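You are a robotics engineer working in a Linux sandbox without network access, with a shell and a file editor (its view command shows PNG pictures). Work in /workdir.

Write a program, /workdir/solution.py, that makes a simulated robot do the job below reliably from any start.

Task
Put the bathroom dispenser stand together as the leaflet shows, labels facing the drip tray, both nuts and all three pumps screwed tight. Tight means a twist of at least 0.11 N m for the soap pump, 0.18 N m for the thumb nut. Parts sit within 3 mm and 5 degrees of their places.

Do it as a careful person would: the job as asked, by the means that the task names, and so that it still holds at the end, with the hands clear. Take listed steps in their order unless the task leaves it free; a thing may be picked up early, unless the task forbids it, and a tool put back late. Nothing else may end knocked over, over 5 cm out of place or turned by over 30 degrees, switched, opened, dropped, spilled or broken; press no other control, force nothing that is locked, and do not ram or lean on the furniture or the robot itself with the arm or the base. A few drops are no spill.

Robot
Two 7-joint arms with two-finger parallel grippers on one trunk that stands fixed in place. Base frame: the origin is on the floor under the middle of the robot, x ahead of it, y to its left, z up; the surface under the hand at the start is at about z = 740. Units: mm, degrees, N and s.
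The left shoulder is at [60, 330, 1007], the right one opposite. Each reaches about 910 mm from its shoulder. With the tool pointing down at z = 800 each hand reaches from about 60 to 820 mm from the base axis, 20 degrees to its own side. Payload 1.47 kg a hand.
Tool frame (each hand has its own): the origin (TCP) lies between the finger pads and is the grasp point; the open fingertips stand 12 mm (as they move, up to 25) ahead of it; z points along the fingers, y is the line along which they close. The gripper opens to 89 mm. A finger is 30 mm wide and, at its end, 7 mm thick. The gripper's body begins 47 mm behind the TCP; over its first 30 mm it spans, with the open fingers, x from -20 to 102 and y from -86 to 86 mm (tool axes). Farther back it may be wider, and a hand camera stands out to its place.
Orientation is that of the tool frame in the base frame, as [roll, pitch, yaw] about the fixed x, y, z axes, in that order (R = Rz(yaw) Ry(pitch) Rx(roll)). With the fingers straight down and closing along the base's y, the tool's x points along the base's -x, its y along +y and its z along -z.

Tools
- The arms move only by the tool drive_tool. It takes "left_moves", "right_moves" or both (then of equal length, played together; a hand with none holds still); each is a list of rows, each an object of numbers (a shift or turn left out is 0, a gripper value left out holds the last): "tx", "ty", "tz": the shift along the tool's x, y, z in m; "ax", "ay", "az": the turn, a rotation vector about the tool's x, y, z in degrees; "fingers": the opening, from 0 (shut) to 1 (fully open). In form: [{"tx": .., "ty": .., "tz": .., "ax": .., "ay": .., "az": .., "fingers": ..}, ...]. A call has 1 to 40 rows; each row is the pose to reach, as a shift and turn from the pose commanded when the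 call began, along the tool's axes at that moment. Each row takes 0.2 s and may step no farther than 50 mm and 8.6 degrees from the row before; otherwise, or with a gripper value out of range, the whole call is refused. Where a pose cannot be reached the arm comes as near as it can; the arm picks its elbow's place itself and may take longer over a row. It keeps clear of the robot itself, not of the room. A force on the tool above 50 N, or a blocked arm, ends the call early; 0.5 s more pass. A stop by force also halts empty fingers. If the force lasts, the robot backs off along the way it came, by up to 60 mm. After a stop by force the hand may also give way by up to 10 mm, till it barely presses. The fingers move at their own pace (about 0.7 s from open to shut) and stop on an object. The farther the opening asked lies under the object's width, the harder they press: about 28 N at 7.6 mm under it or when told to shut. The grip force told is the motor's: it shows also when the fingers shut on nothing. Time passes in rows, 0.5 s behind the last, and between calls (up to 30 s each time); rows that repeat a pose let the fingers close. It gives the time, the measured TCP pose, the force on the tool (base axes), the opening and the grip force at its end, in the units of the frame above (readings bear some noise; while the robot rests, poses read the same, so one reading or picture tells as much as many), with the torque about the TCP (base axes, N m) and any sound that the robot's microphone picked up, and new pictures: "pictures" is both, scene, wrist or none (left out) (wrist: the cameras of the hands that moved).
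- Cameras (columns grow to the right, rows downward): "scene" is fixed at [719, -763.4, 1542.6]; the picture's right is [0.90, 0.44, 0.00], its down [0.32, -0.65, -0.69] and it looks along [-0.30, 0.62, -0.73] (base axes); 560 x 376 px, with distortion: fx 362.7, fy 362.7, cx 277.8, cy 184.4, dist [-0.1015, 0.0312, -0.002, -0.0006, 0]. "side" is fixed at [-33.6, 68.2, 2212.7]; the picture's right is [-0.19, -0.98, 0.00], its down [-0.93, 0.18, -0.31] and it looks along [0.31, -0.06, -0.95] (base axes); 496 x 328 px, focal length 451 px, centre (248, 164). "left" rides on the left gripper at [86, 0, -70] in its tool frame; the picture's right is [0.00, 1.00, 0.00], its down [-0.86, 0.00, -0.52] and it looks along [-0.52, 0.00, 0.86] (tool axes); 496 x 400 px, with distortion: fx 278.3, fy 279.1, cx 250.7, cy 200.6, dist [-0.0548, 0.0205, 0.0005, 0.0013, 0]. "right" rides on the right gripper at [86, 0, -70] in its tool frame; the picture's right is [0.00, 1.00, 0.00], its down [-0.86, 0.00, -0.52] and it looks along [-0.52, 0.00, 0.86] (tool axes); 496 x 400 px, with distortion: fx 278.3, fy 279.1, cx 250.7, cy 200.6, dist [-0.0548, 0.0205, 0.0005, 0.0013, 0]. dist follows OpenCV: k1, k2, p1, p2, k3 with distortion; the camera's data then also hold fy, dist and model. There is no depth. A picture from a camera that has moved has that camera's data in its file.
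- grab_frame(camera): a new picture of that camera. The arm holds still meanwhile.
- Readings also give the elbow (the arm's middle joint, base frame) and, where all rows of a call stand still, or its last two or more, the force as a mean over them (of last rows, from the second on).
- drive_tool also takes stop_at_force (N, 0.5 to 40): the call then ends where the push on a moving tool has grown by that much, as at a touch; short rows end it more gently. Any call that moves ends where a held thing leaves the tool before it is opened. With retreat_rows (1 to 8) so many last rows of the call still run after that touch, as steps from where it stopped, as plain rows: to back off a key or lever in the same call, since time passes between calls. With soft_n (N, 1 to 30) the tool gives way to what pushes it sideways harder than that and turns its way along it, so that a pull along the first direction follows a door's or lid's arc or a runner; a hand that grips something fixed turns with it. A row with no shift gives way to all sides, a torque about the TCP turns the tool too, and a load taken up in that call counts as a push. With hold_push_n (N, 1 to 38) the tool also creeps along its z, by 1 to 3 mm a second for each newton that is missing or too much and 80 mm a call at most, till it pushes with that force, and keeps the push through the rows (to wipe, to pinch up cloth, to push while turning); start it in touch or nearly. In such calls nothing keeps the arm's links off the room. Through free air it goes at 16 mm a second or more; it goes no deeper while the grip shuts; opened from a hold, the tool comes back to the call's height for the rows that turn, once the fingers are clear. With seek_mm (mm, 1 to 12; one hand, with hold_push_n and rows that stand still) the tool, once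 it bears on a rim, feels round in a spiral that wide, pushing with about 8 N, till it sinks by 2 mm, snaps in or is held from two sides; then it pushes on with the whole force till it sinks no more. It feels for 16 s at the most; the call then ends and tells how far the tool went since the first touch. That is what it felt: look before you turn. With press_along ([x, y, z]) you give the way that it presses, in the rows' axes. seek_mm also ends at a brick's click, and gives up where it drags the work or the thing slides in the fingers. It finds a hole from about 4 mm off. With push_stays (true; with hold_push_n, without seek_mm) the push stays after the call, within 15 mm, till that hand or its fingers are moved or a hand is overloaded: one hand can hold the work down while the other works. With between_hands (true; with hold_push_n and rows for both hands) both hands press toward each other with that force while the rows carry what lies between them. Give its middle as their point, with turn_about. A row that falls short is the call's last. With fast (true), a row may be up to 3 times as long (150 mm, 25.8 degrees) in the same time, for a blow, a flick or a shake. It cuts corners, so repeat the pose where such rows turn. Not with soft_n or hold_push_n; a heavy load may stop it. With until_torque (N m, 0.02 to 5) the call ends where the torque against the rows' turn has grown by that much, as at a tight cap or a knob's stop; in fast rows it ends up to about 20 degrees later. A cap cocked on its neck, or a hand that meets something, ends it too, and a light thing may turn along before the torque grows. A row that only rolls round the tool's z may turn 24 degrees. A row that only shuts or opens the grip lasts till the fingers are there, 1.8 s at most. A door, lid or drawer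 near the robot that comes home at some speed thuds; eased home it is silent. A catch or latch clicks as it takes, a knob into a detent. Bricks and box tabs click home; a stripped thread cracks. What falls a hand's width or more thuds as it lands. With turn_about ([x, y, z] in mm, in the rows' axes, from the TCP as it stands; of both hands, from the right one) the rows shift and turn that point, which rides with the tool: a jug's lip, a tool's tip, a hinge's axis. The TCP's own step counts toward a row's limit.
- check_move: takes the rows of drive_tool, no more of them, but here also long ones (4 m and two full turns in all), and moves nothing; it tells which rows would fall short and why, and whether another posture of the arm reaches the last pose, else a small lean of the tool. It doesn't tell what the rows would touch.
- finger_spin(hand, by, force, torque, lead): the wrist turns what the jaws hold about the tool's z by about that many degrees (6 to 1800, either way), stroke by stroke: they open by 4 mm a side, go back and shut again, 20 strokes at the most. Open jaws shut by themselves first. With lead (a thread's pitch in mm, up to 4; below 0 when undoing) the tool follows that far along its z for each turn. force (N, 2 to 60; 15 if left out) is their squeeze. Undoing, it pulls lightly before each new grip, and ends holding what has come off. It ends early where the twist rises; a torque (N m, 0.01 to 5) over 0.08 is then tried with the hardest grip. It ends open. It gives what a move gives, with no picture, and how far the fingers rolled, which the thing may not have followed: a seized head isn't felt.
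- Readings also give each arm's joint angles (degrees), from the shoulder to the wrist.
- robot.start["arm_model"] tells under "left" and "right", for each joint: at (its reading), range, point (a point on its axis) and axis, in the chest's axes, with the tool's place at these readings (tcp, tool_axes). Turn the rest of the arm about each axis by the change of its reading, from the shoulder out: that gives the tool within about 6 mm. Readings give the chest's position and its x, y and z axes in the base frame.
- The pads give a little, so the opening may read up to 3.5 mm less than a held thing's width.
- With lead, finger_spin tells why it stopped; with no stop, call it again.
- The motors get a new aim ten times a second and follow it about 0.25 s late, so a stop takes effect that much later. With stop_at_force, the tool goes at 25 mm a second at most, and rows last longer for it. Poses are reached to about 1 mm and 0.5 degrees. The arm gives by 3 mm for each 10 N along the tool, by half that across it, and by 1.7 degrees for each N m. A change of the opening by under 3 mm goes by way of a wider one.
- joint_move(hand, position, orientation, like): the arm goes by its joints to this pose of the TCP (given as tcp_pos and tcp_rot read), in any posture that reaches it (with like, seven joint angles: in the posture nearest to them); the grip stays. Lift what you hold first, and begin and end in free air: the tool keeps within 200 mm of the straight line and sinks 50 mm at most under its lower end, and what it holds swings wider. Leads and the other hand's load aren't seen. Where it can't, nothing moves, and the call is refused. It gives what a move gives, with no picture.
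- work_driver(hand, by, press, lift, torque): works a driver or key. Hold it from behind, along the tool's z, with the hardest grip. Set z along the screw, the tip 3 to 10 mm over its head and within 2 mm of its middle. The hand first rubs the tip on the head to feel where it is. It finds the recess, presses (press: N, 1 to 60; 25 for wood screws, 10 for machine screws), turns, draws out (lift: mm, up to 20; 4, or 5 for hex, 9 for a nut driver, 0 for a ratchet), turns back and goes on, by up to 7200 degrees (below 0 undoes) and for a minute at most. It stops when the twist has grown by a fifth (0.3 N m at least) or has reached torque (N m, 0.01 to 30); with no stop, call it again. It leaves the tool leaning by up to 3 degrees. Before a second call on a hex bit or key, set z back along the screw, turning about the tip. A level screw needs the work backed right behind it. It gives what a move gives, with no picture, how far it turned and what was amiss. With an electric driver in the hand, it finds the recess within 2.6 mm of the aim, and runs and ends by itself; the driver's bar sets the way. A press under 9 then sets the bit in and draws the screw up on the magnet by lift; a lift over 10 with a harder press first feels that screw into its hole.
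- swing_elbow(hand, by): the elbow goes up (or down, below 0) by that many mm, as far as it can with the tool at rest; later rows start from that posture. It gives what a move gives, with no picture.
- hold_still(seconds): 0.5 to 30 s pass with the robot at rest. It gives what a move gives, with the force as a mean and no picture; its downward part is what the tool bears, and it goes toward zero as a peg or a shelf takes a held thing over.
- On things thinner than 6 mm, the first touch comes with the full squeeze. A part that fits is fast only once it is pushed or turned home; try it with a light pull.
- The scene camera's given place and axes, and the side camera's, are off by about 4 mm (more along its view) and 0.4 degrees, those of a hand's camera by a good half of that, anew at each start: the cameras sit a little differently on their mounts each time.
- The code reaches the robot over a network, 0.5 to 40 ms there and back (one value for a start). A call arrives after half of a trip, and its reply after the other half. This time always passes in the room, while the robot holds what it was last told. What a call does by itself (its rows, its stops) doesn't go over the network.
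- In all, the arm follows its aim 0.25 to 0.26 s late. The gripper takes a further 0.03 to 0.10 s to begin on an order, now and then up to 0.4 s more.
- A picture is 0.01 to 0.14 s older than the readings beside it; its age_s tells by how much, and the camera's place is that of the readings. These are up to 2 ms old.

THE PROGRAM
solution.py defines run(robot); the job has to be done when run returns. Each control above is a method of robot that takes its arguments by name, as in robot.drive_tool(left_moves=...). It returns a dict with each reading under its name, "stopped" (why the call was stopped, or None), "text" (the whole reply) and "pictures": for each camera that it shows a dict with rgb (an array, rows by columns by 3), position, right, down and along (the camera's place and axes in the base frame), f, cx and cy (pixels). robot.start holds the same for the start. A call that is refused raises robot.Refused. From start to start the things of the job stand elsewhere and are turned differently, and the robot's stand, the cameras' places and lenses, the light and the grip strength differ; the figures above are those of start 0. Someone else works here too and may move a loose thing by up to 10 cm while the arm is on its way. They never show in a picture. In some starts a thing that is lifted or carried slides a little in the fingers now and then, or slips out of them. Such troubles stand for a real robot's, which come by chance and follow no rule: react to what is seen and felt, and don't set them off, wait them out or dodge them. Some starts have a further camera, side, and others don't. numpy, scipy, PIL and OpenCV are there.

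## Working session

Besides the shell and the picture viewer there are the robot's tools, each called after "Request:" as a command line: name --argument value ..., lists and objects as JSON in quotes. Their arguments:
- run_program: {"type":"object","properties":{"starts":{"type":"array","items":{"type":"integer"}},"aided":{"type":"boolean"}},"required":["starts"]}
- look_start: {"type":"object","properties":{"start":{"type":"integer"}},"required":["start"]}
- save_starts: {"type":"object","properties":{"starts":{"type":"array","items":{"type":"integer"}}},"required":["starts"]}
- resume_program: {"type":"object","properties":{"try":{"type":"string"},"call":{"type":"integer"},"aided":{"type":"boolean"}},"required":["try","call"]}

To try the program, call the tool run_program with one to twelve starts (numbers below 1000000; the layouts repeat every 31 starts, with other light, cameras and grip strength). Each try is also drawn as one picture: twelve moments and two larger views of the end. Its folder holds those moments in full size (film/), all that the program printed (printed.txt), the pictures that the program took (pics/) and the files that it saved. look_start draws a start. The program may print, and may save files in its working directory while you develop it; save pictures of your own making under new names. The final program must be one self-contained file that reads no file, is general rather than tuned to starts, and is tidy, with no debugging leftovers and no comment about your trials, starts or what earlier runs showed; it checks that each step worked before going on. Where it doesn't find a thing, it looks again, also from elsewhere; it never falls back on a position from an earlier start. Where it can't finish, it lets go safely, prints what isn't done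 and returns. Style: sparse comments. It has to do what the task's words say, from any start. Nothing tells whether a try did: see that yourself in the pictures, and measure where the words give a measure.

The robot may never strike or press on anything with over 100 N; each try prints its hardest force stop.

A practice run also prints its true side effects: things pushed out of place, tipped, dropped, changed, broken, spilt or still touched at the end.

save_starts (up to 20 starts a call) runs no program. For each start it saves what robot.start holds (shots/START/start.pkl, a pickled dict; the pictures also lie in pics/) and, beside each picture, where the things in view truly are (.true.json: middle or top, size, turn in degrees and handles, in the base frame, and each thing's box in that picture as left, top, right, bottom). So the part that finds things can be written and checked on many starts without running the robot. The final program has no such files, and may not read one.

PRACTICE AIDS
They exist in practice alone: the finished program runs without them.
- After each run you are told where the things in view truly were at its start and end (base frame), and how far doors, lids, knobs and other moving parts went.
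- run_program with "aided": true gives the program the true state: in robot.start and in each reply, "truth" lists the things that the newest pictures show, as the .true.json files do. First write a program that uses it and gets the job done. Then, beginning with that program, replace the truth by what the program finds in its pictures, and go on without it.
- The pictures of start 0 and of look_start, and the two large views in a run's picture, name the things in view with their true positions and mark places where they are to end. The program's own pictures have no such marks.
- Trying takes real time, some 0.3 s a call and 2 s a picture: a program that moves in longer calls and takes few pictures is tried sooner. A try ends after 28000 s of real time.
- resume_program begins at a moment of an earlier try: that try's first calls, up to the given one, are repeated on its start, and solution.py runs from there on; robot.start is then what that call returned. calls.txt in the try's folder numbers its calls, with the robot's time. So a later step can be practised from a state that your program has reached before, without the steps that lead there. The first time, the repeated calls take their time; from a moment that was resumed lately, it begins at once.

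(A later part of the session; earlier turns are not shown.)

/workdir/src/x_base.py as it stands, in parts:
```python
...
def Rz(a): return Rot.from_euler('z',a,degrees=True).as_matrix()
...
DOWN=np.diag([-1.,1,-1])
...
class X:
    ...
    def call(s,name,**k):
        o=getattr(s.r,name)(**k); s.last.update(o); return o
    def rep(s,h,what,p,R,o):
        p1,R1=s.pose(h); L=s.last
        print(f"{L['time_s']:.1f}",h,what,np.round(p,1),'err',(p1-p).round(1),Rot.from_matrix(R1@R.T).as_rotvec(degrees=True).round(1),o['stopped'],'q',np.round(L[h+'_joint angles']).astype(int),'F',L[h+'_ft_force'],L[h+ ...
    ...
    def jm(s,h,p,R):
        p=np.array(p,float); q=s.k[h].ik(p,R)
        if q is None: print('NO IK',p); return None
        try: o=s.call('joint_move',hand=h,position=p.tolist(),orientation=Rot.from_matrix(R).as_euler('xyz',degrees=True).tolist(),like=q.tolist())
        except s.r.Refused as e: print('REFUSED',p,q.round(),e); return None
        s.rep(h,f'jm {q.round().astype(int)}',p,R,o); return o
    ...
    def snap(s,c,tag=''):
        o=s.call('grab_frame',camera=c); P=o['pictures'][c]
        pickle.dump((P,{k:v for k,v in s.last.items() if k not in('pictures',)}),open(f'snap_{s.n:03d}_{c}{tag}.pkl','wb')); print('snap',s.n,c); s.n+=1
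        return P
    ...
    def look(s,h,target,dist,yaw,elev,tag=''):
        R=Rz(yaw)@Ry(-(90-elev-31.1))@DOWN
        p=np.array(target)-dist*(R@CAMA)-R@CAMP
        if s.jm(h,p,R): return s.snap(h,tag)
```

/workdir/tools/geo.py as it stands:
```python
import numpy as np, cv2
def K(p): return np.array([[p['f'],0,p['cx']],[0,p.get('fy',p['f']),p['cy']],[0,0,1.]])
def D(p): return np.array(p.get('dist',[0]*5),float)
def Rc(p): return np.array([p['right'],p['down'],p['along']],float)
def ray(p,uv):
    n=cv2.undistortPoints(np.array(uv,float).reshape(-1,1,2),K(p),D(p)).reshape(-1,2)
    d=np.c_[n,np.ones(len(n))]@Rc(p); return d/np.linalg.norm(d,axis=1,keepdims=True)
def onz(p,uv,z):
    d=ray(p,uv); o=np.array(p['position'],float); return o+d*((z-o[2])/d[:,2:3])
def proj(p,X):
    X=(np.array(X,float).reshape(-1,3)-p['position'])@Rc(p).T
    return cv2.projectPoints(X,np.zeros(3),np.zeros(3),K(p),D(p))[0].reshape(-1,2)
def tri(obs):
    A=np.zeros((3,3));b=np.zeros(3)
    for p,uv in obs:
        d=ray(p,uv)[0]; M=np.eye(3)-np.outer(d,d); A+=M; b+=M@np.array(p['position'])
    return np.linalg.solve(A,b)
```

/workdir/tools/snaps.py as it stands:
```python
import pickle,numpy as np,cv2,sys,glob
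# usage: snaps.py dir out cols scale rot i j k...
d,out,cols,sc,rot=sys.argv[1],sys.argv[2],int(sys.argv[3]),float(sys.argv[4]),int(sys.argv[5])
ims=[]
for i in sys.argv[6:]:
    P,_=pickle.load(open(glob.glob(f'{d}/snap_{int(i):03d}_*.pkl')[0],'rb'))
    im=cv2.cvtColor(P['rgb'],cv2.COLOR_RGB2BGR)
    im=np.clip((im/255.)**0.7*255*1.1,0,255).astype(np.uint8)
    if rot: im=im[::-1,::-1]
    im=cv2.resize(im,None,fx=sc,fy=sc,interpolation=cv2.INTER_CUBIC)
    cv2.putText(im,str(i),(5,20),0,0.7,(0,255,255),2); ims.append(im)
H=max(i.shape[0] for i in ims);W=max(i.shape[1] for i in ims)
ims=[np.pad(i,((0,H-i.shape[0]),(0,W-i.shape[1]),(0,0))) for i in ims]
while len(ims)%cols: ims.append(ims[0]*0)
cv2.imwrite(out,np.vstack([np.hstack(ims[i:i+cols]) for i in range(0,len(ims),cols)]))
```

View /workdir/view/a.png

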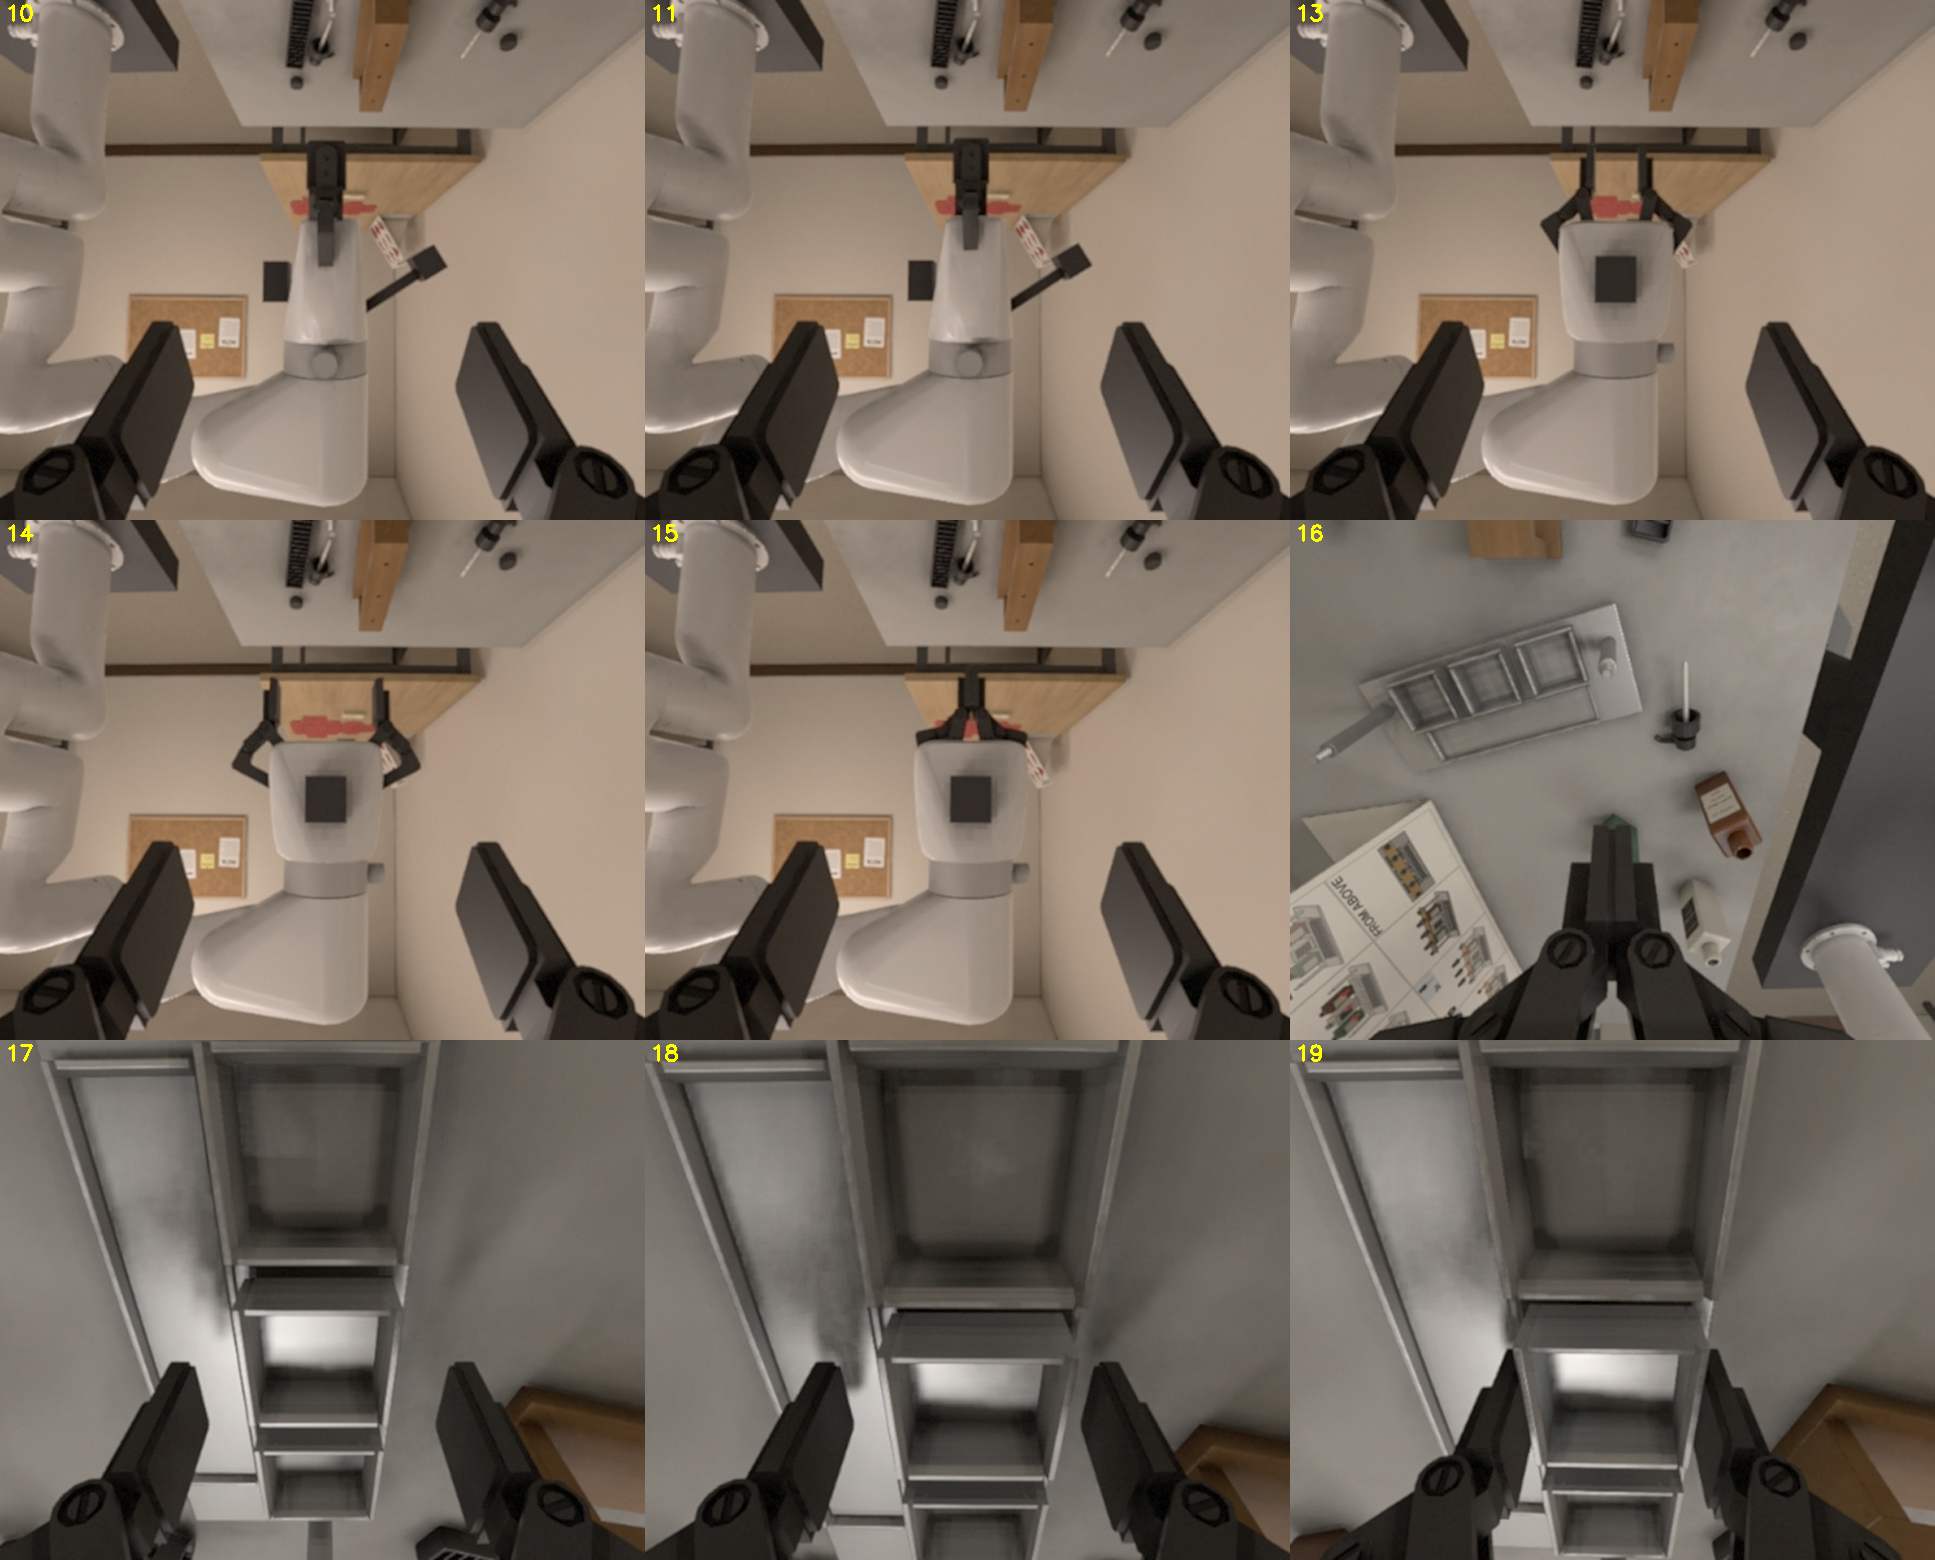

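```bash
cd /workdir; cat >> tools/geo.py <<'E'
import pickle,glob
def snap(d,i): return pickle.load(open(glob.glob(f'{d}/snap_{i:03d}_*.pkl')[0],'rb'))
def rect(p,o,u,v,ur,vr,s=4,gain=1.3,grid=10):
    U,V=np.meshgrid(np.arange(ur[0],ur[1],1/s),np.arange(vr[1],vr[0],-1/s))
    X=np.array(o)+U[...,None]*np.array(u)+V[...,None]*np.array(v)
    uv=proj(p,X.reshape(-1,3)).reshape(*U.shape,2).astype(np.float32)
    im=cv2.remap(cv2.cvtColor(p['rgb'],cv2.COLOR_RGB2BGR),uv[...,0],uv[...,1],cv2.INTER_CUBIC)
    im=np.clip((im/255.)**0.8*255*gain,0,255).astype(np.uint8)
    for a in range(int(np.ceil(ur[0]/grid))*grid,int(ur[1]),grid):
        x=int(round((a-ur[0])*s)); cv2.putText(im,str(a),(x-8,10),0,0.3,(0,0,255),1)
        for b in range(int(np.ceil(vr[0]/grid))*grid,int(vr[1]),grid):
            y=int(round((vr[1]-b)*s)); cv2.circle(im,(x,y),1,(0,0,255),-1)
    for b in range(int(np.ceil(vr[0]/grid))*grid,int(vr[1]),grid):
        cv2.putText(im,str(b),(0,int((vr[1]-b)*s)+3),0,0.3,(0,0,255),1)
    return im
E
cat > /tmp/a.py <<'E'
import sys; sys.path.insert(0,'tools')
from geo import *
a=np.radians(-164); u=np.array([np.cos(a),np.sin(a),0]); v=np.array([-u[1],u[0],0]); z=np.array([0,0,1.])
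d='runs/006_start0'; c=np.array([570,-117,0.])
ims=[rect(snap(d,9)[0],c+z*748,u,v,(-150,150),(-62,62),5),rect(snap(d,9)[0],c+z*770,u,v,(-150,150),(-62,62),5)]
cv2.imwrite('view/a.png',np.vstack(ims))
ims=[rect(snap(d,1)[0],c+z*740+v*20,u,z,(-150,150),(-40,135),4),rect(snap(d,5)[0],c+z*740+v*20,u,z,(-150,150),(-40,135),4)]
cv2.imwrite('view/b.png',np.vstack(ims))
E
python3 /tmp/a.py
```

```text
(no output)
```

View /workdir/view/a.png

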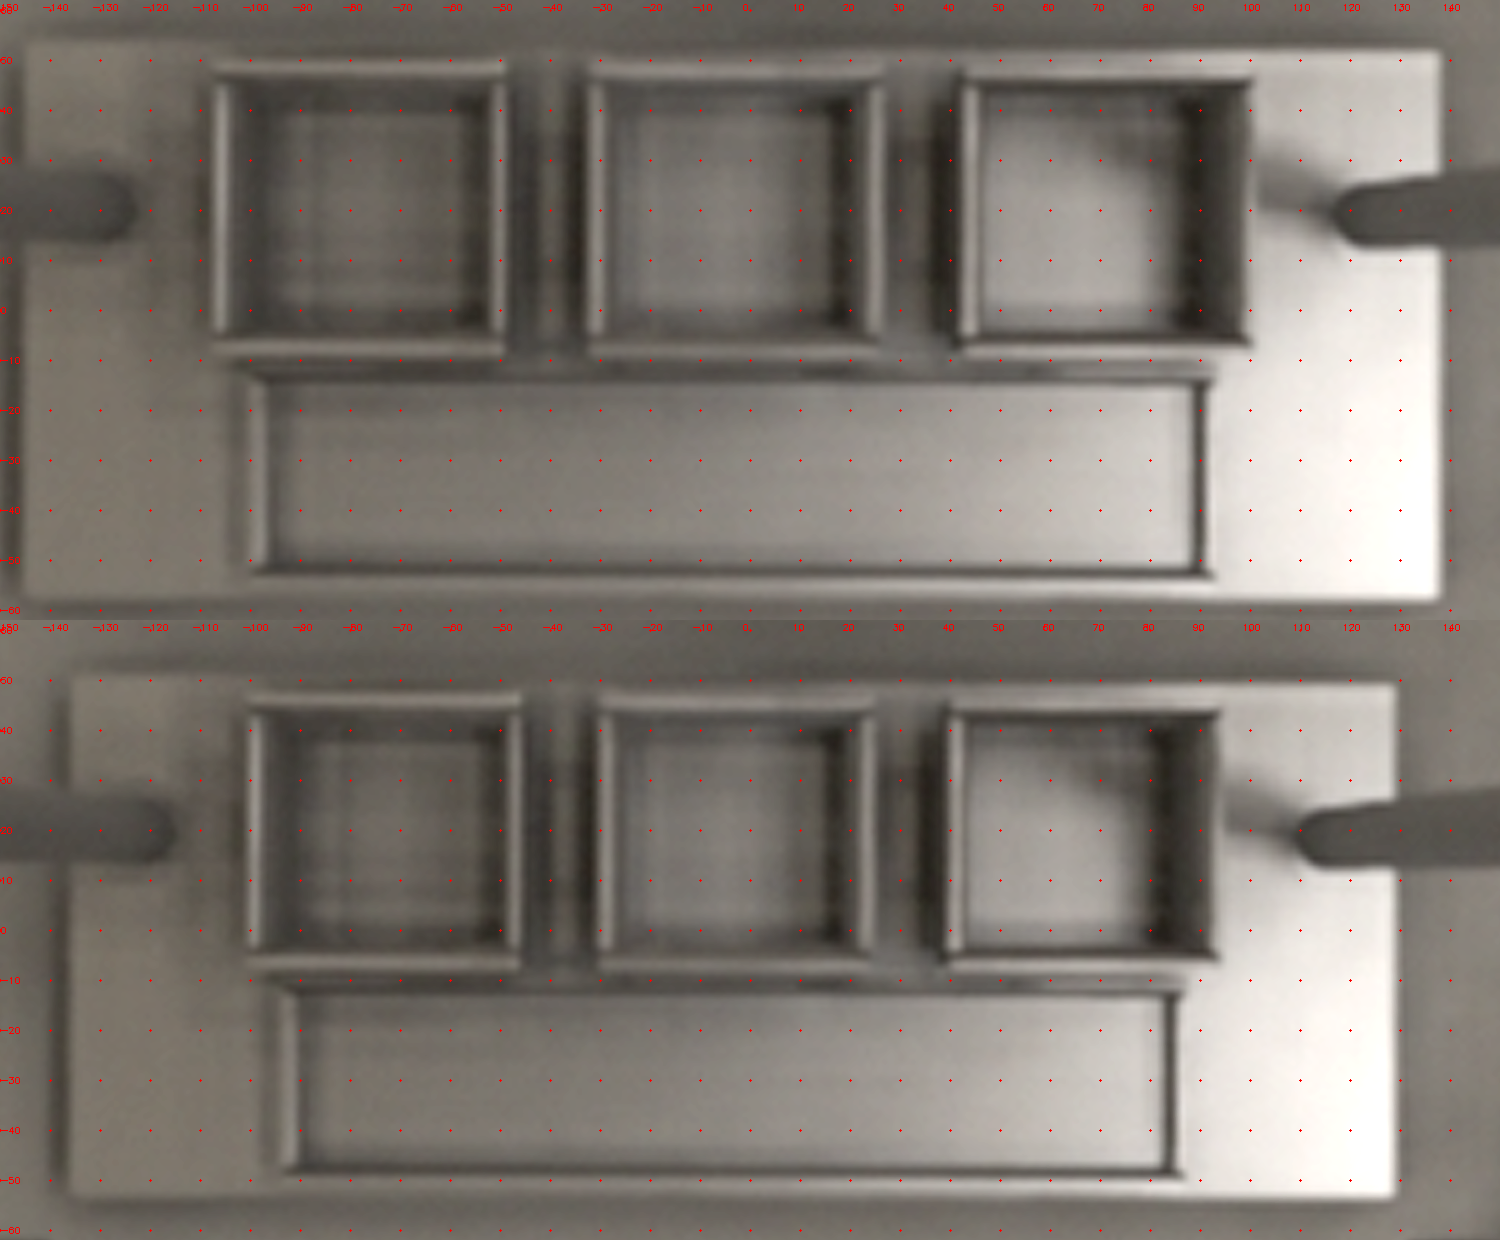

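View /workdir/view/b.png

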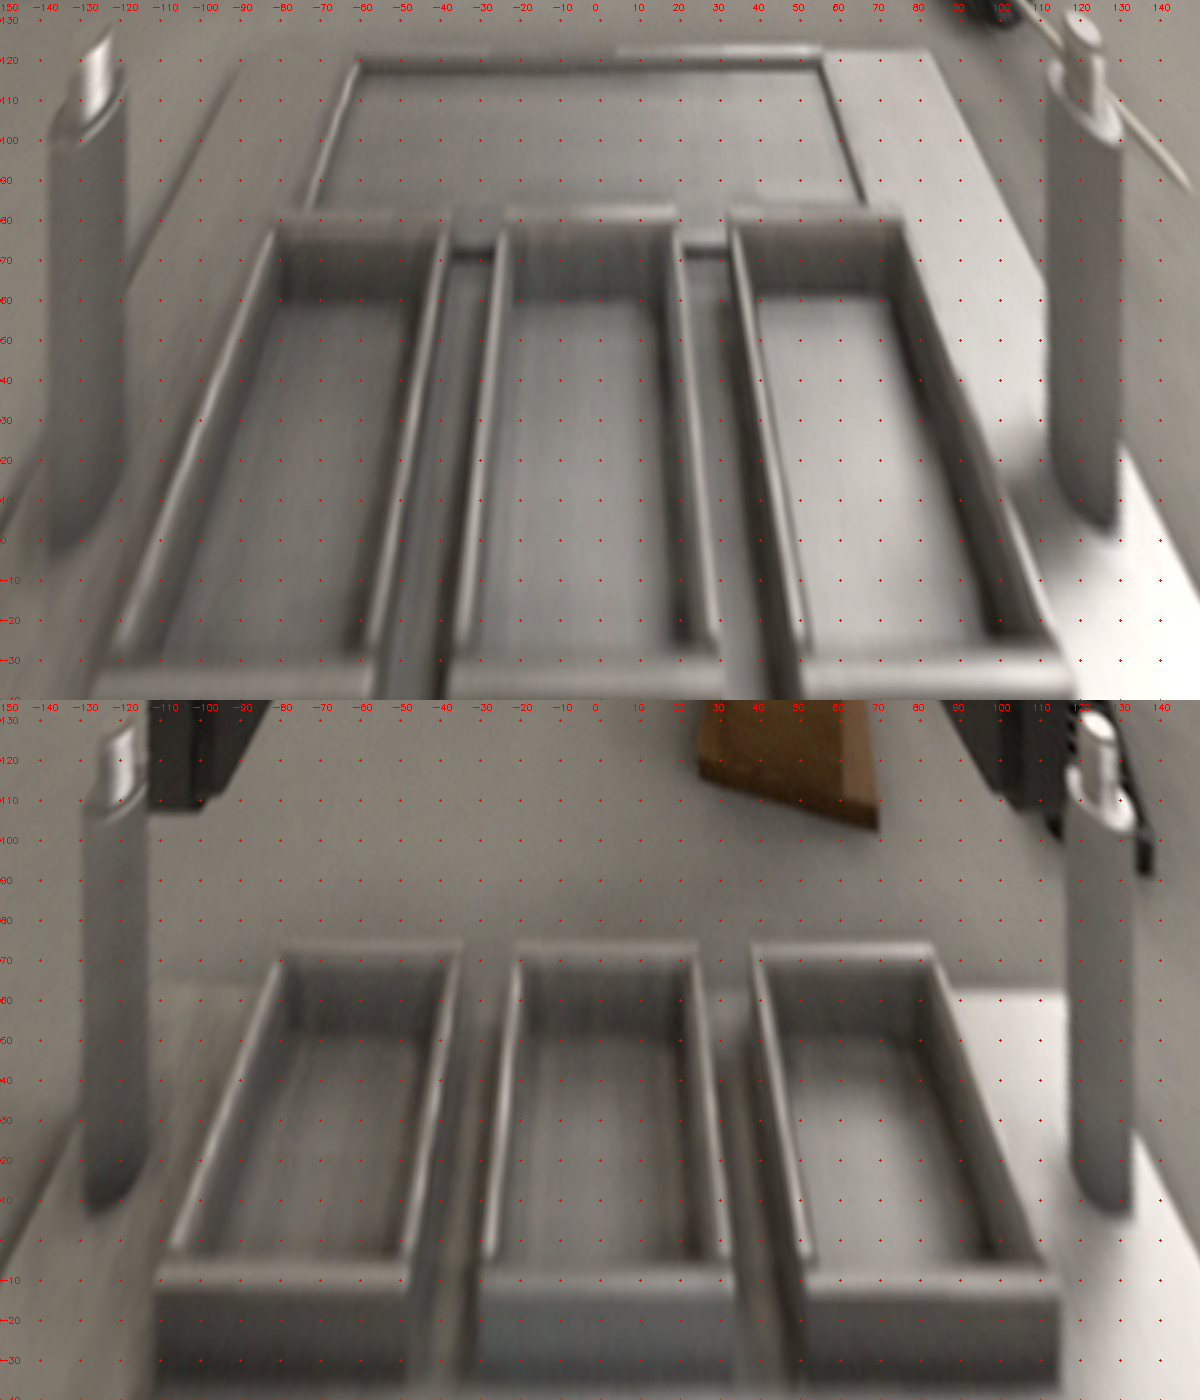

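```bash
cd /workdir; cat > /tmp/a.py <<'E'
import sys; sys.path.insert(0,'tools')
from geo import *
from scipy.spatial.transform import Rotation as Rot
from scipy.optimize import least_squares
d='runs/004_start0'
S=[snap(d,i) for i in range(9)]
A=np.array([684,21,742.]);B=np.array([618,438,742.]);U=np.array([155,28,250.])
u=(A-B)/np.linalg.norm(A-B); v=U-u*(U@u); v/=np.linalg.norm(v)
def rimg(p):
    Ug,Vg=np.meshgrid(np.arange(0,420,.5),np.arange(0,300,.5)); X=B+Ug[...,None]*u+Vg[...,None]*v
    uv=proj(p,X.reshape(-1,3)).reshape(*Ug.shape,2).astype(np.float32)
    g=cv2.cvtColor(p['rgb'],cv2.COLOR_RGB2GRAY); m=np.full(g.shape,255,np.uint8); m[230:,:165]=0; m[230:,335:]=0
    return cv2.remap(g,uv[...,0],uv[...,1],cv2.INTER_CUBIC),cv2.erode(cv2.remap(m,uv[...,0],uv[...,1],cv2.INTER_NEAREST),np.ones((31,31))),uv
I=[rimg(s[0]) for s in S]
obs=[];pts=[]
for i in range(1,9):
    f=cv2.goodFeaturesToTrack(I[i][0],60,0.05,15,mask=I[i][1])
    tr=[[(i,f[k,0])] for k in range(len(f))]
    for j in range(1,9):
        if j==i: continue
        g,st,err=cv2.calcOpticalFlowPyrLK(I[i][0],I[j][0],f,None,winSize=(21,21),maxLevel=2)
        for k in range(len(f)):
            x,y=g[k,0]
            if st[k] and 0<x<839 and 0<y<599 and I[j][1][int(y),int(x)] and np.linalg.norm(g[k]-f[k])<14:
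                a=cv2.getRectSubPix(I[i][0],(21,21),tuple(map(float,f[k,0]))).ravel().astype(float);b=cv2.getRectSubPix(I[j][0],(21,21),(float(x),float(y))).ravel().astype(float)
                if np.corrcoef(a,b)[0,1]>.97: tr[k].append((j,g[k,0]))
    for t in tr:
        if len(t)>1:
            for j,xy in t: obs.append((len(pts),j,proj(S[j][0],B+xy[0]*.5*u+xy[1]*.5*v)[0]))
            pts.append(t[0][1]*.5)
pts=np.array(pts,float);pi=np.array([o[0] for o in obs]);vi=np.array([o[1] for o in obs]);uv=np.array([o[2] for o in obs]);print(len(pts),len(obs))
rays=np.array([ray(S[j][0],x)[0] for j,x in zip(vi,uv)]); n=np.cross(u,v)
C=np.array([s[0]['position'] for s in S]);Rs=np.array([Rc(s[0]) for s in S])
def res(x,w):
    h=x[:6];pl=x[6:9];dv=x[9:].reshape(9,6)
    R=np.array([Rot.from_rotvec(np.radians(dv[j,3:]+Rs[j].T@h[3:])).as_matrix() for j in range(9)]);c=C+dv[:,:3]+np.einsum('jab,a->jb',Rs,h[:3])
    r=np.einsum('nab,nb->na',R[vi],rays); nn=n+pl[0]*u*.01+pl[1]*v*.01
    t=((B+pl[2]*n-c[vi])@nn)/(r@nn);X=c[vi]+r*t[:,None]
    M=np.array([np.bincount(pi,X[:,k])/np.bincount(pi) for k in range(3)]).T
    return np.r_[(X-M[pi]).ravel()/.08,h[:3]/1.5,h[3:]/.15,(dv[:,:3]/w[0]).ravel(),(dv[:,3:]/w[1]).ravel()]
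for w in((.001,.001),(.1,.02),(.5,.2)):
    o=least_squares(res,np.zeros(63),args=(w,),loss='soft_l1');print(w,np.sqrt(np.mean(o.fun[:len(obs)*3]**2))*.08,o.x[:9].round(2));
print(o.x[9:].reshape(9,6).round(2))
E
python3 /tmp/a.py
```

```text
330 1068
(0.001, 0.001) 0.09253668783033131 [-9.95 16.74  0.81 -0.12 -0.17 -0.17  0.92 -4.01  0.75]
(0.1, 0.02) 0.08234689353079817 [ 0.05 -0.01  0.04 -0.07 -0.15 -0.16  0.98 -3.81  3.48]
(0.5, 0.2) 0.08124094163801628 [ 0.02 -0.05 -0.02 -0.08 -0.1  -0.11  1.04 -3.81  4.79]
[[-0.   -0.    0.    0.   -0.   -0.  ]
 [-0.03 -0.86  0.03 -0.02  0.05  0.  ]
 [-0.01 -0.49 -0.1  -0.02  0.03  0.  ]
 [-0.1   0.43 -0.13 -0.01  0.08  0.03]
 [ 0.05  0.98 -0.34 -0.02  0.08  0.07]
 [ 0.37 -1.17  0.33 -0.06 -0.1  -0.03]
 [-0.02 -0.36  0.16 -0.01 -0.13 -0.02]
 [ 0.07  0.37 -0.07 -0.01 -0.11  0.01]
 [-0.3   1.37  0.12 -0.06 -0.08 -0.1 ]]
```

```bash
cd /workdir; cat > src/e3.py <<'E'
def run(robot):
    x=X(robot)
    x.call('drive_tool',left_moves=[{'fingers':0}],right_moves=[{'fingers':0}])
    x.jm('left',[300,560,1150],Rz(220)@DOWN)
    for h,s in(('right',-1),('left',1)):
        for cx,cy in((480,130),(720,130),(720,430),(480,450)):
            x.look(h,[cx,cy*s,740],425,180,90)
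        x.jm(h,[300,560*s,1150],Rz(180+40*s)@DOWN)
        if h=='right': pass
    x.snap('scene')
E
sed -i 's/^        p1,R1=s.pose(h); L=s.last$/        p1,R1=s.pose(h); L=s.last\n        if QUIET: return/; s/^DOWN=np/QUIET=False\nDOWN=np/' src/x_base.py
(cat src/x_base.py; echo "QUIET=True"; cat src/e3.py) > solution.py; sed -i "s/print('snap',s.n,c); //" solution.py
```

```text
(no output)
```

Request:
run_program --starts '[1,2,4,8,10,15]' --aided true

```text
start 1: the program ran to its end; ended at 26 s after 21 calls; force stops 0; side effects: none; picture: runs/007_start1/film.png
truly, at the start (base frame, mm): dispenser stand middle [722.0, 34.0, 803.0], turned 163.0 degrees; shampoo bottle middle [584.0, 392.0, 798.0], turned -153.0 degrees; conditioner bottle middle [699.0, 199.0, 798.0], turned -147.0 degrees; body wash bottle middle [550.0, 490.0, 798.0], turned 172.0 degrees; lock bar middle [758.0, 431.0, 757.0], turned -112.0 degrees; drip tray middle [536.0, -177.0, 748.0], turned -91.0 degrees; soap pump middle [505.0, -120.0, 754.0], turned -63.0 degrees; soap pump middle [653.0, -71.0, 758.0], turned 36.0 degrees; soap pump middle [501.0, -267.0, 752.0], turned 26.0 degrees; thumb nut middle [658.0, -197.0, 749.0], turned 9.0 degrees; thumb nut middle [466.0, -163.0, 749.0], turned -171.0 degrees; pump holder middle [732.0, -210.0, 779.0], turned -90.0 degrees
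truly, at the end (base frame, mm): dispenser stand middle [722.0, 34.0, 803.0], turned 163.0 degrees; shampoo bottle middle [584.0, 392.0, 798.0], turned -153.0 degrees; conditioner bottle middle [699.0, 199.0, 798.0], turned -147.0 degrees; body wash bottle middle [550.0, 490.0, 798.0], turned 172.0 degrees; lock bar middle [758.0, 431.0, 757.0], turned -112.0 degrees; drip tray middle [536.0, -177.0, 748.0], turned -91.0 degrees; soap pump middle [505.0, -120.0, 754.0], turned -63.0 degrees; soap pump middle [653.0, -71.0, 758.0], turned 36.0 degrees; soap pump middle [501.0, -267.0, 752.0], turned 26.0 degrees; thumb nut middle [658.0, -197.0, 749.0], turned 9.0 degrees; thumb nut middle [466.0, -163.0, 749.0], turned -171.0 degrees

start 2: the program ran to its end; ended at 28 s after 21 calls; force stops 0; side effects: none; picture: runs/007_start2/film.png
truly, at the start (base frame, mm): dispenser stand middle [609.0, -46.0, 803.0], turned -93.0 degrees; shampoo bottle middle [398.0, 188.0, 798.0], turned 101.0 degrees; conditioner bottle middle [668.0, 229.0, 798.0], turned -105.0 degrees; body wash bottle middle [352.0, 274.0, 798.0], turned -5.0 degrees; lock bar middle [519.0, 255.0, 757.0], turned -70.0 degrees; drip tray middle [426.0, -419.0, 748.0], turned 13.0 degrees; soap pump middle [595.0, -267.0, 759.0], turned -120.0 degrees; soap pump middle [288.0, -275.0, 758.0], turned 69.0 degrees; soap pump middle [560.0, -423.0, 762.0], turned -53.0 degrees; thumb nut middle [388.0, -91.0, 749.0], turned 1.0 degrees; thumb nut middle [736.0, -118.0, 749.0], turned -138.0 degrees; pump holder middle [603.0, -401.0, 779.0], turned -100.0 degrees; bar rest middle [519.0, 255.0, 747.0], turned -70.0 degrees
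truly, at the end (base frame, mm): dispenser stand middle [609.0, -46.0, 803.0], turned -93.0 degrees; shampoo bottle middle [398.0, 188.0, 798.0], turned 101.0 degrees; conditioner bottle middle [668.0, 229.0, 798.0], turned -105.0 degrees; body wash bottle middle [352.0, 274.0, 798.0], turned -5.0 degrees; lock bar middle [519.0, 255.0, 757.0], turned -70.0 degrees; drip tray middle [426.0, -419.0, 748.0], turned 13.0 degrees; soap pump middle [595.0, -267.0, 759.0], turned -120.0 degrees; soap pump middle [288.0, -275.0, 758.0], turned 69.0 degrees; soap pump middle [560.0, -423.0, 762.0], turned -53.0 degrees; thumb nut middle [388.0, -91.0, 749.0], turned 1.0 degrees; thumb nut middle [736.0, -118.0, 749.0], turned -138.0 degrees

start 4: the program ran to its end; ended at 29 s after 21 calls; force stops 0; side effects: none; picture: runs/007_start4/film.png
truly, at the start (base frame, mm): dispenser stand middle [671.0, 111.0, 803.0], turned -4.0 degrees; shampoo bottle middle [551.0, 434.0, 798.0], turned 136.0 degrees; conditioner bottle middle [511.0, 240.0, 798.0], turned 17.0 degrees; body wash bottle middle [641.0, 302.0, 798.0], turned 43.0 degrees; lock bar middle [757.0, 390.0, 757.0], turned -108.0 degrees; drip tray middle [556.0, -195.0, 748.0], turned -14.0 degrees; soap pump middle [497.0, -302.0, 752.0], turned -32.0 degrees; soap pump middle [693.0, 46.0, 766.0], turned 67.0 degrees; soap pump middle [632.0, -261.0, 758.0], turned 118.0 degrees; thumb nut middle [717.0, -2.0, 749.0], turned -151.0 degrees; thumb nut middle [639.0, -295.0, 749.0], turned -36.0 degrees
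truly, at the end (base frame, mm): dispenser stand middle [671.0, 111.0, 803.0], turned -4.0 degrees; shampoo bottle middle [551.0, 434.0, 798.0], turned 136.0 degrees; conditioner bottle middle [511.0, 240.0, 798.0], turned 17.0 degrees; body wash bottle middle [641.0, 302.0, 798.0], turned 43.0 degrees; lock bar middle [757.0, 390.0, 757.0], turned -108.0 degrees; drip tray middle [556.0, -195.0, 748.0], turned -14.0 degrees; soap pump middle [497.0, -302.0, 752.0], turned -32.0 degrees; soap pump middle [693.0, 46.0, 766.0], turned 67.0 degrees; soap pump middle [632.0, -261.0, 758.0], turned 118.0 degrees; thumb nut middle [717.0, -2.0, 749.0], turned -151.0 degrees; thumb nut middle [639.0, -295.0, 749.0], turned -36.0 degrees

start 8: the program ran to its end; ended at 27 s after 21 calls; force stops 0; side effects: none; picture: runs/007_start8/film.png
truly, at the start (base frame, mm): dispenser stand middle [711.0, -14.0, 803.0], turned 158.0 degrees; shampoo bottle middle [499.0, -20.0, 798.0], turned -172.0 degrees; conditioner bottle middle [453.0, 270.0, 798.0], turned -130.0 degrees; body wash bottle middle [427.0, 170.0, 798.0], turned 58.0 degrees; lock bar middle [631.0, 347.0, 757.0], turned -85.0 degrees; drip tray middle [458.0, -296.0, 748.0], turned -171.0 degrees; soap pump middle [425.0, -267.0, 765.0], turned -117.0 degrees; soap pump middle [760.0, -230.0, 758.0], turned -44.0 degrees; soap pump middle [639.0, -382.0, 787.0], turned 168.0 degrees; thumb nut middle [623.0, 165.0, 749.0], turned 158.0 degrees; thumb nut middle [412.0, -21.0, 749.0], turned 165.0 degrees; bar rest middle [631.0, 347.0, 747.0], turned -85.0 degrees; pump holder middle [639.0, -253.0, 779.0], turned -98.0 degrees
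truly, at the end (base frame, mm): dispenser stand middle [711.0, -14.0, 803.0], turned 158.0 degrees; shampoo bottle middle [499.0, -20.0, 798.0], turned -172.0 degrees; conditioner bottle middle [453.0, 270.0, 798.0], turned -130.0 degrees; body wash bottle middle [427.0, 170.0, 798.0], turned 58.0 degrees; lock bar middle [631.0, 347.0, 757.0], turned -85.0 degrees; drip tray middle [458.0, -296.0, 748.0], turned -171.0 degrees; soap pump middle [425.0, -267.0, 765.0], turned -117.0 degrees; soap pump middle [760.0, -230.0, 758.0], turned -44.0 degrees; soap pump middle [639.0, -382.0, 787.0], turned 168.0 degrees; thumb nut middle [623.0, 165.0, 749.0], turned 158.0 degrees; thumb nut middle [412.0, -21.0, 749.0], turned 165.0 degrees

start 10: the program ran to its end; ended at 27 s after 21 calls; force stops 0; side effects: none; picture: runs/007_start10/film.png
truly, at the start (base frame, mm): dispenser stand middle [656.0, -60.0, 803.0], turned -179.0 degrees; shampoo bottle middle [503.0, 246.0, 798.0], turned 173.0 degrees; conditioner bottle middle [432.0, 99.0, 798.0], turned 164.0 degrees; body wash bottle middle [646.0, 49.0, 798.0], turned 130.0 degrees; lock bar middle [606.0, 306.0, 757.0], turned -89.0 degrees; drip tray middle [401.0, -498.0, 748.0], turned -142.0 degrees; soap pump middle [340.0, -325.0, 752.0], turned -8.0 degrees; soap pump middle [627.0, -635.0, 752.0], turned 121.0 degrees; soap pump middle [534.0, -407.0, 770.0], turned 110.0 degrees; thumb nut middle [451.0, -179.0, 749.0], turned 65.0 degrees; thumb nut middle [378.0, -273.0, 749.0], turned -90.0 degrees; pump holder middle [563.0, -363.0, 779.0], turned -89.0 degrees
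truly, at the end (base frame, mm): dispenser stand middle [656.0, -60.0, 803.0], turned -179.0 degrees; shampoo bottle middle [503.0, 246.0, 798.0], turned 173.0 degrees; conditioner bottle middle [432.0, 99.0, 798.0], turned 164.0 degrees; body wash bottle middle [646.0, 49.0, 798.0], turned 130.0 degrees; lock bar middle [606.0, 306.0, 757.0], turned -89.0 degrees; drip tray middle [401.0, -498.0, 748.0], turned -142.0 degrees; soap pump middle [340.0, -325.0, 752.0], turned -8.0 degrees; soap pump middle [627.0, -635.0, 752.0], turned 121.0 degrees; soap pump middle [534.0, -407.0, 770.0], turned 110.0 degrees; thumb nut middle [451.0, -179.0, 749.0], turned 65.0 degrees; thumb nut middle [378.0, -273.0, 749.0], turned -90.0 degrees

start 15: the program ran to its end; ended at 28 s after 21 calls; force stops 0; side effects: none; picture: runs/007_start15/film.png
truly, at the start (base frame, mm): dispenser stand middle [532.0, 90.0, 803.0], turned -91.0 degrees; shampoo bottle middle [464.0, 305.0, 798.0], turned 29.0 degrees; conditioner bottle middle [369.0, 350.0, 798.0], turned -142.0 degrees; body wash bottle middle [391.0, 486.0, 798.0], turned 92.0 degrees; lock bar middle [644.0, 394.0, 757.0], turned -109.0 degrees; drip tray middle [390.0, -118.0, 748.0], turned -76.0 degrees; soap pump middle [374.0, 3.0, 758.0], turned 109.0 degrees; soap pump middle [367.0, -36.0, 770.0], turned 21.0 degrees; soap pump middle [656.0, -217.0, 752.0], turned -4.0 degrees; thumb nut middle [639.0, 73.0, 749.0], turned 15.0 degrees; thumb nut middle [656.0, -75.0, 749.0], turned -105.0 degrees; pump holder middle [582.0, -210.0, 779.0], turned -90.0 degrees
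truly, at the end (base frame, mm): dispenser stand middle [532.0, 90.0, 803.0], turned -91.0 degrees; shampoo bottle middle [464.0, 305.0, 798.0], turned 29.0 degrees; conditioner bottle middle [369.0, 350.0, 798.0], turned -142.0 degrees; body wash bottle middle [391.0, 486.0, 798.0], turned 92.0 degrees; lock bar middle [644.0, 394.0, 757.0], turned -109.0 degrees; drip tray middle [390.0, -118.0, 748.0], turned -76.0 degrees; soap pump middle [374.0, 3.0, 758.0], turned 109.0 degrees; soap pump middle [367.0, -36.0, 770.0], turned 21.0 degrees; soap pump middle [656.0, -217.0, 752.0], turned -4.0 degrees; thumb nut middle [639.0, 73.0, 749.0], turned 15.0 degrees; thumb nut middle [656.0, -75.0, 749.0], turned -105.0 degrees
```

```bash
cd /workdir; ls -la --time-style=full-iso runs
```

```text
total 44
drwxr-xr-x 11 agent agent 4096 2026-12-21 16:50:44.820982787 +0000 .
drwxr-xr-x  9 agent agent 4096 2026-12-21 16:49:30.979333816 +0000 ..
drwxr-xr-x  3 agent agent 4096 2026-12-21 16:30:21.700982787 +0000 002_start1
drwxr-xr-x  4 agent agent 4096 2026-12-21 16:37:10.620982787 +0000 004_start0
drwxr-xr-x  4 agent agent 4096 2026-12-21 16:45:57.420982787 +0000 006_start0
drwxr-xr-x  4 agent agent 4096 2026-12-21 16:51:04.956982787 +0000 007_start1
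drwxr-xr-x  4 agent agent 4096 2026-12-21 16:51:37.368982787 +0000 007_start10
drwxr-xr-x  4 agent agent 4096 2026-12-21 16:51:39.188982787 +0000 007_start15
drwxr-xr-x  4 agent agent 4096 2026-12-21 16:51:02.784982787 +0000 007_start2
drwxr-xr-x  4 agent agent 4096 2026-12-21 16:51:06.728982787 +0000 007_start4
drwxr-xr-x  4 agent agent 4096 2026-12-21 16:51:05.732982787 +0000 007_start8
```

```bash
cd /workdir; python3 tools/snaps.py runs/007_start8 view/a.png 4 1 0 6 5 1 2 7 4 0 3;
```

```text
(no output)
```

View /workdir/view/a.png

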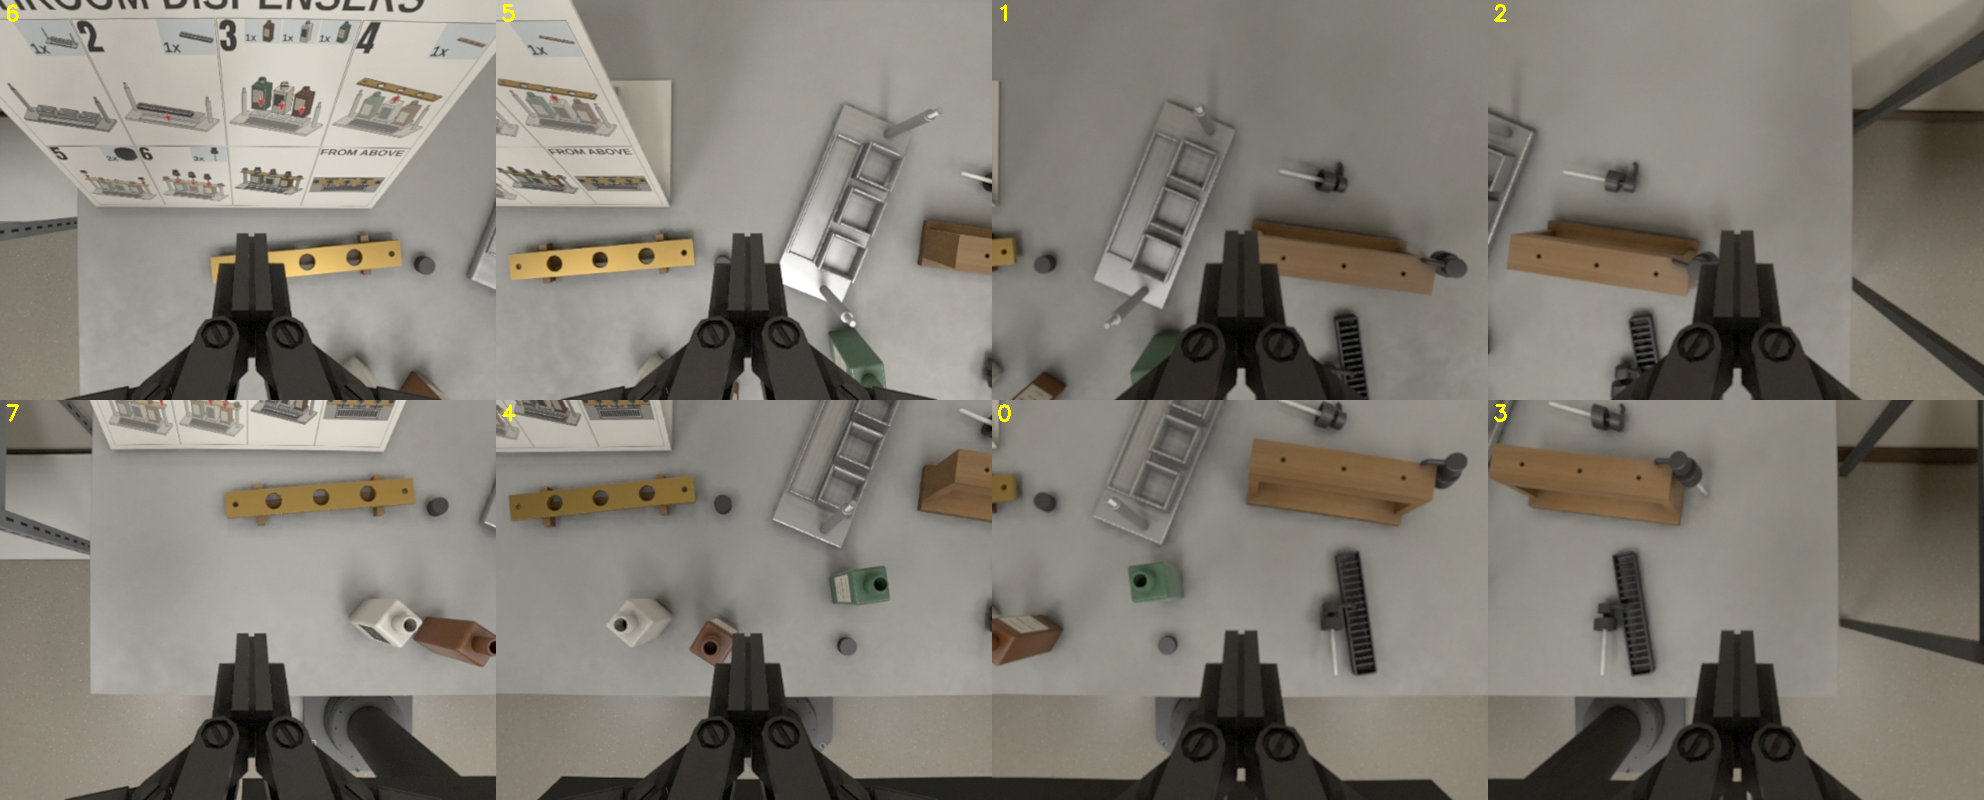

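```bash
cd /workdir; cat > /tmp/a.py <<'E'
import sys; sys.path.insert(0,'tools')
from geo import *
from scipy.spatial.transform import Rotation as Rot
d='runs/006_start0'; ims=[]
for i,ax in((10,0),(14,1),(13,1)):
    P,L=snap(d,i); R=Rot.from_euler('xyz',L['right_tcp_rot'],degrees=True).as_matrix()
    ims.append(rect(P,L['right_tcp_pos'],R[:,ax],-R[:,2],(-110,115) if ax else (-130,130),(-40,290),2.8,1.3,20))
cv2.imwrite('view/a.png',np.hstack(ims))
E
python3 /tmp/a.py
```

```text
(no output)
```

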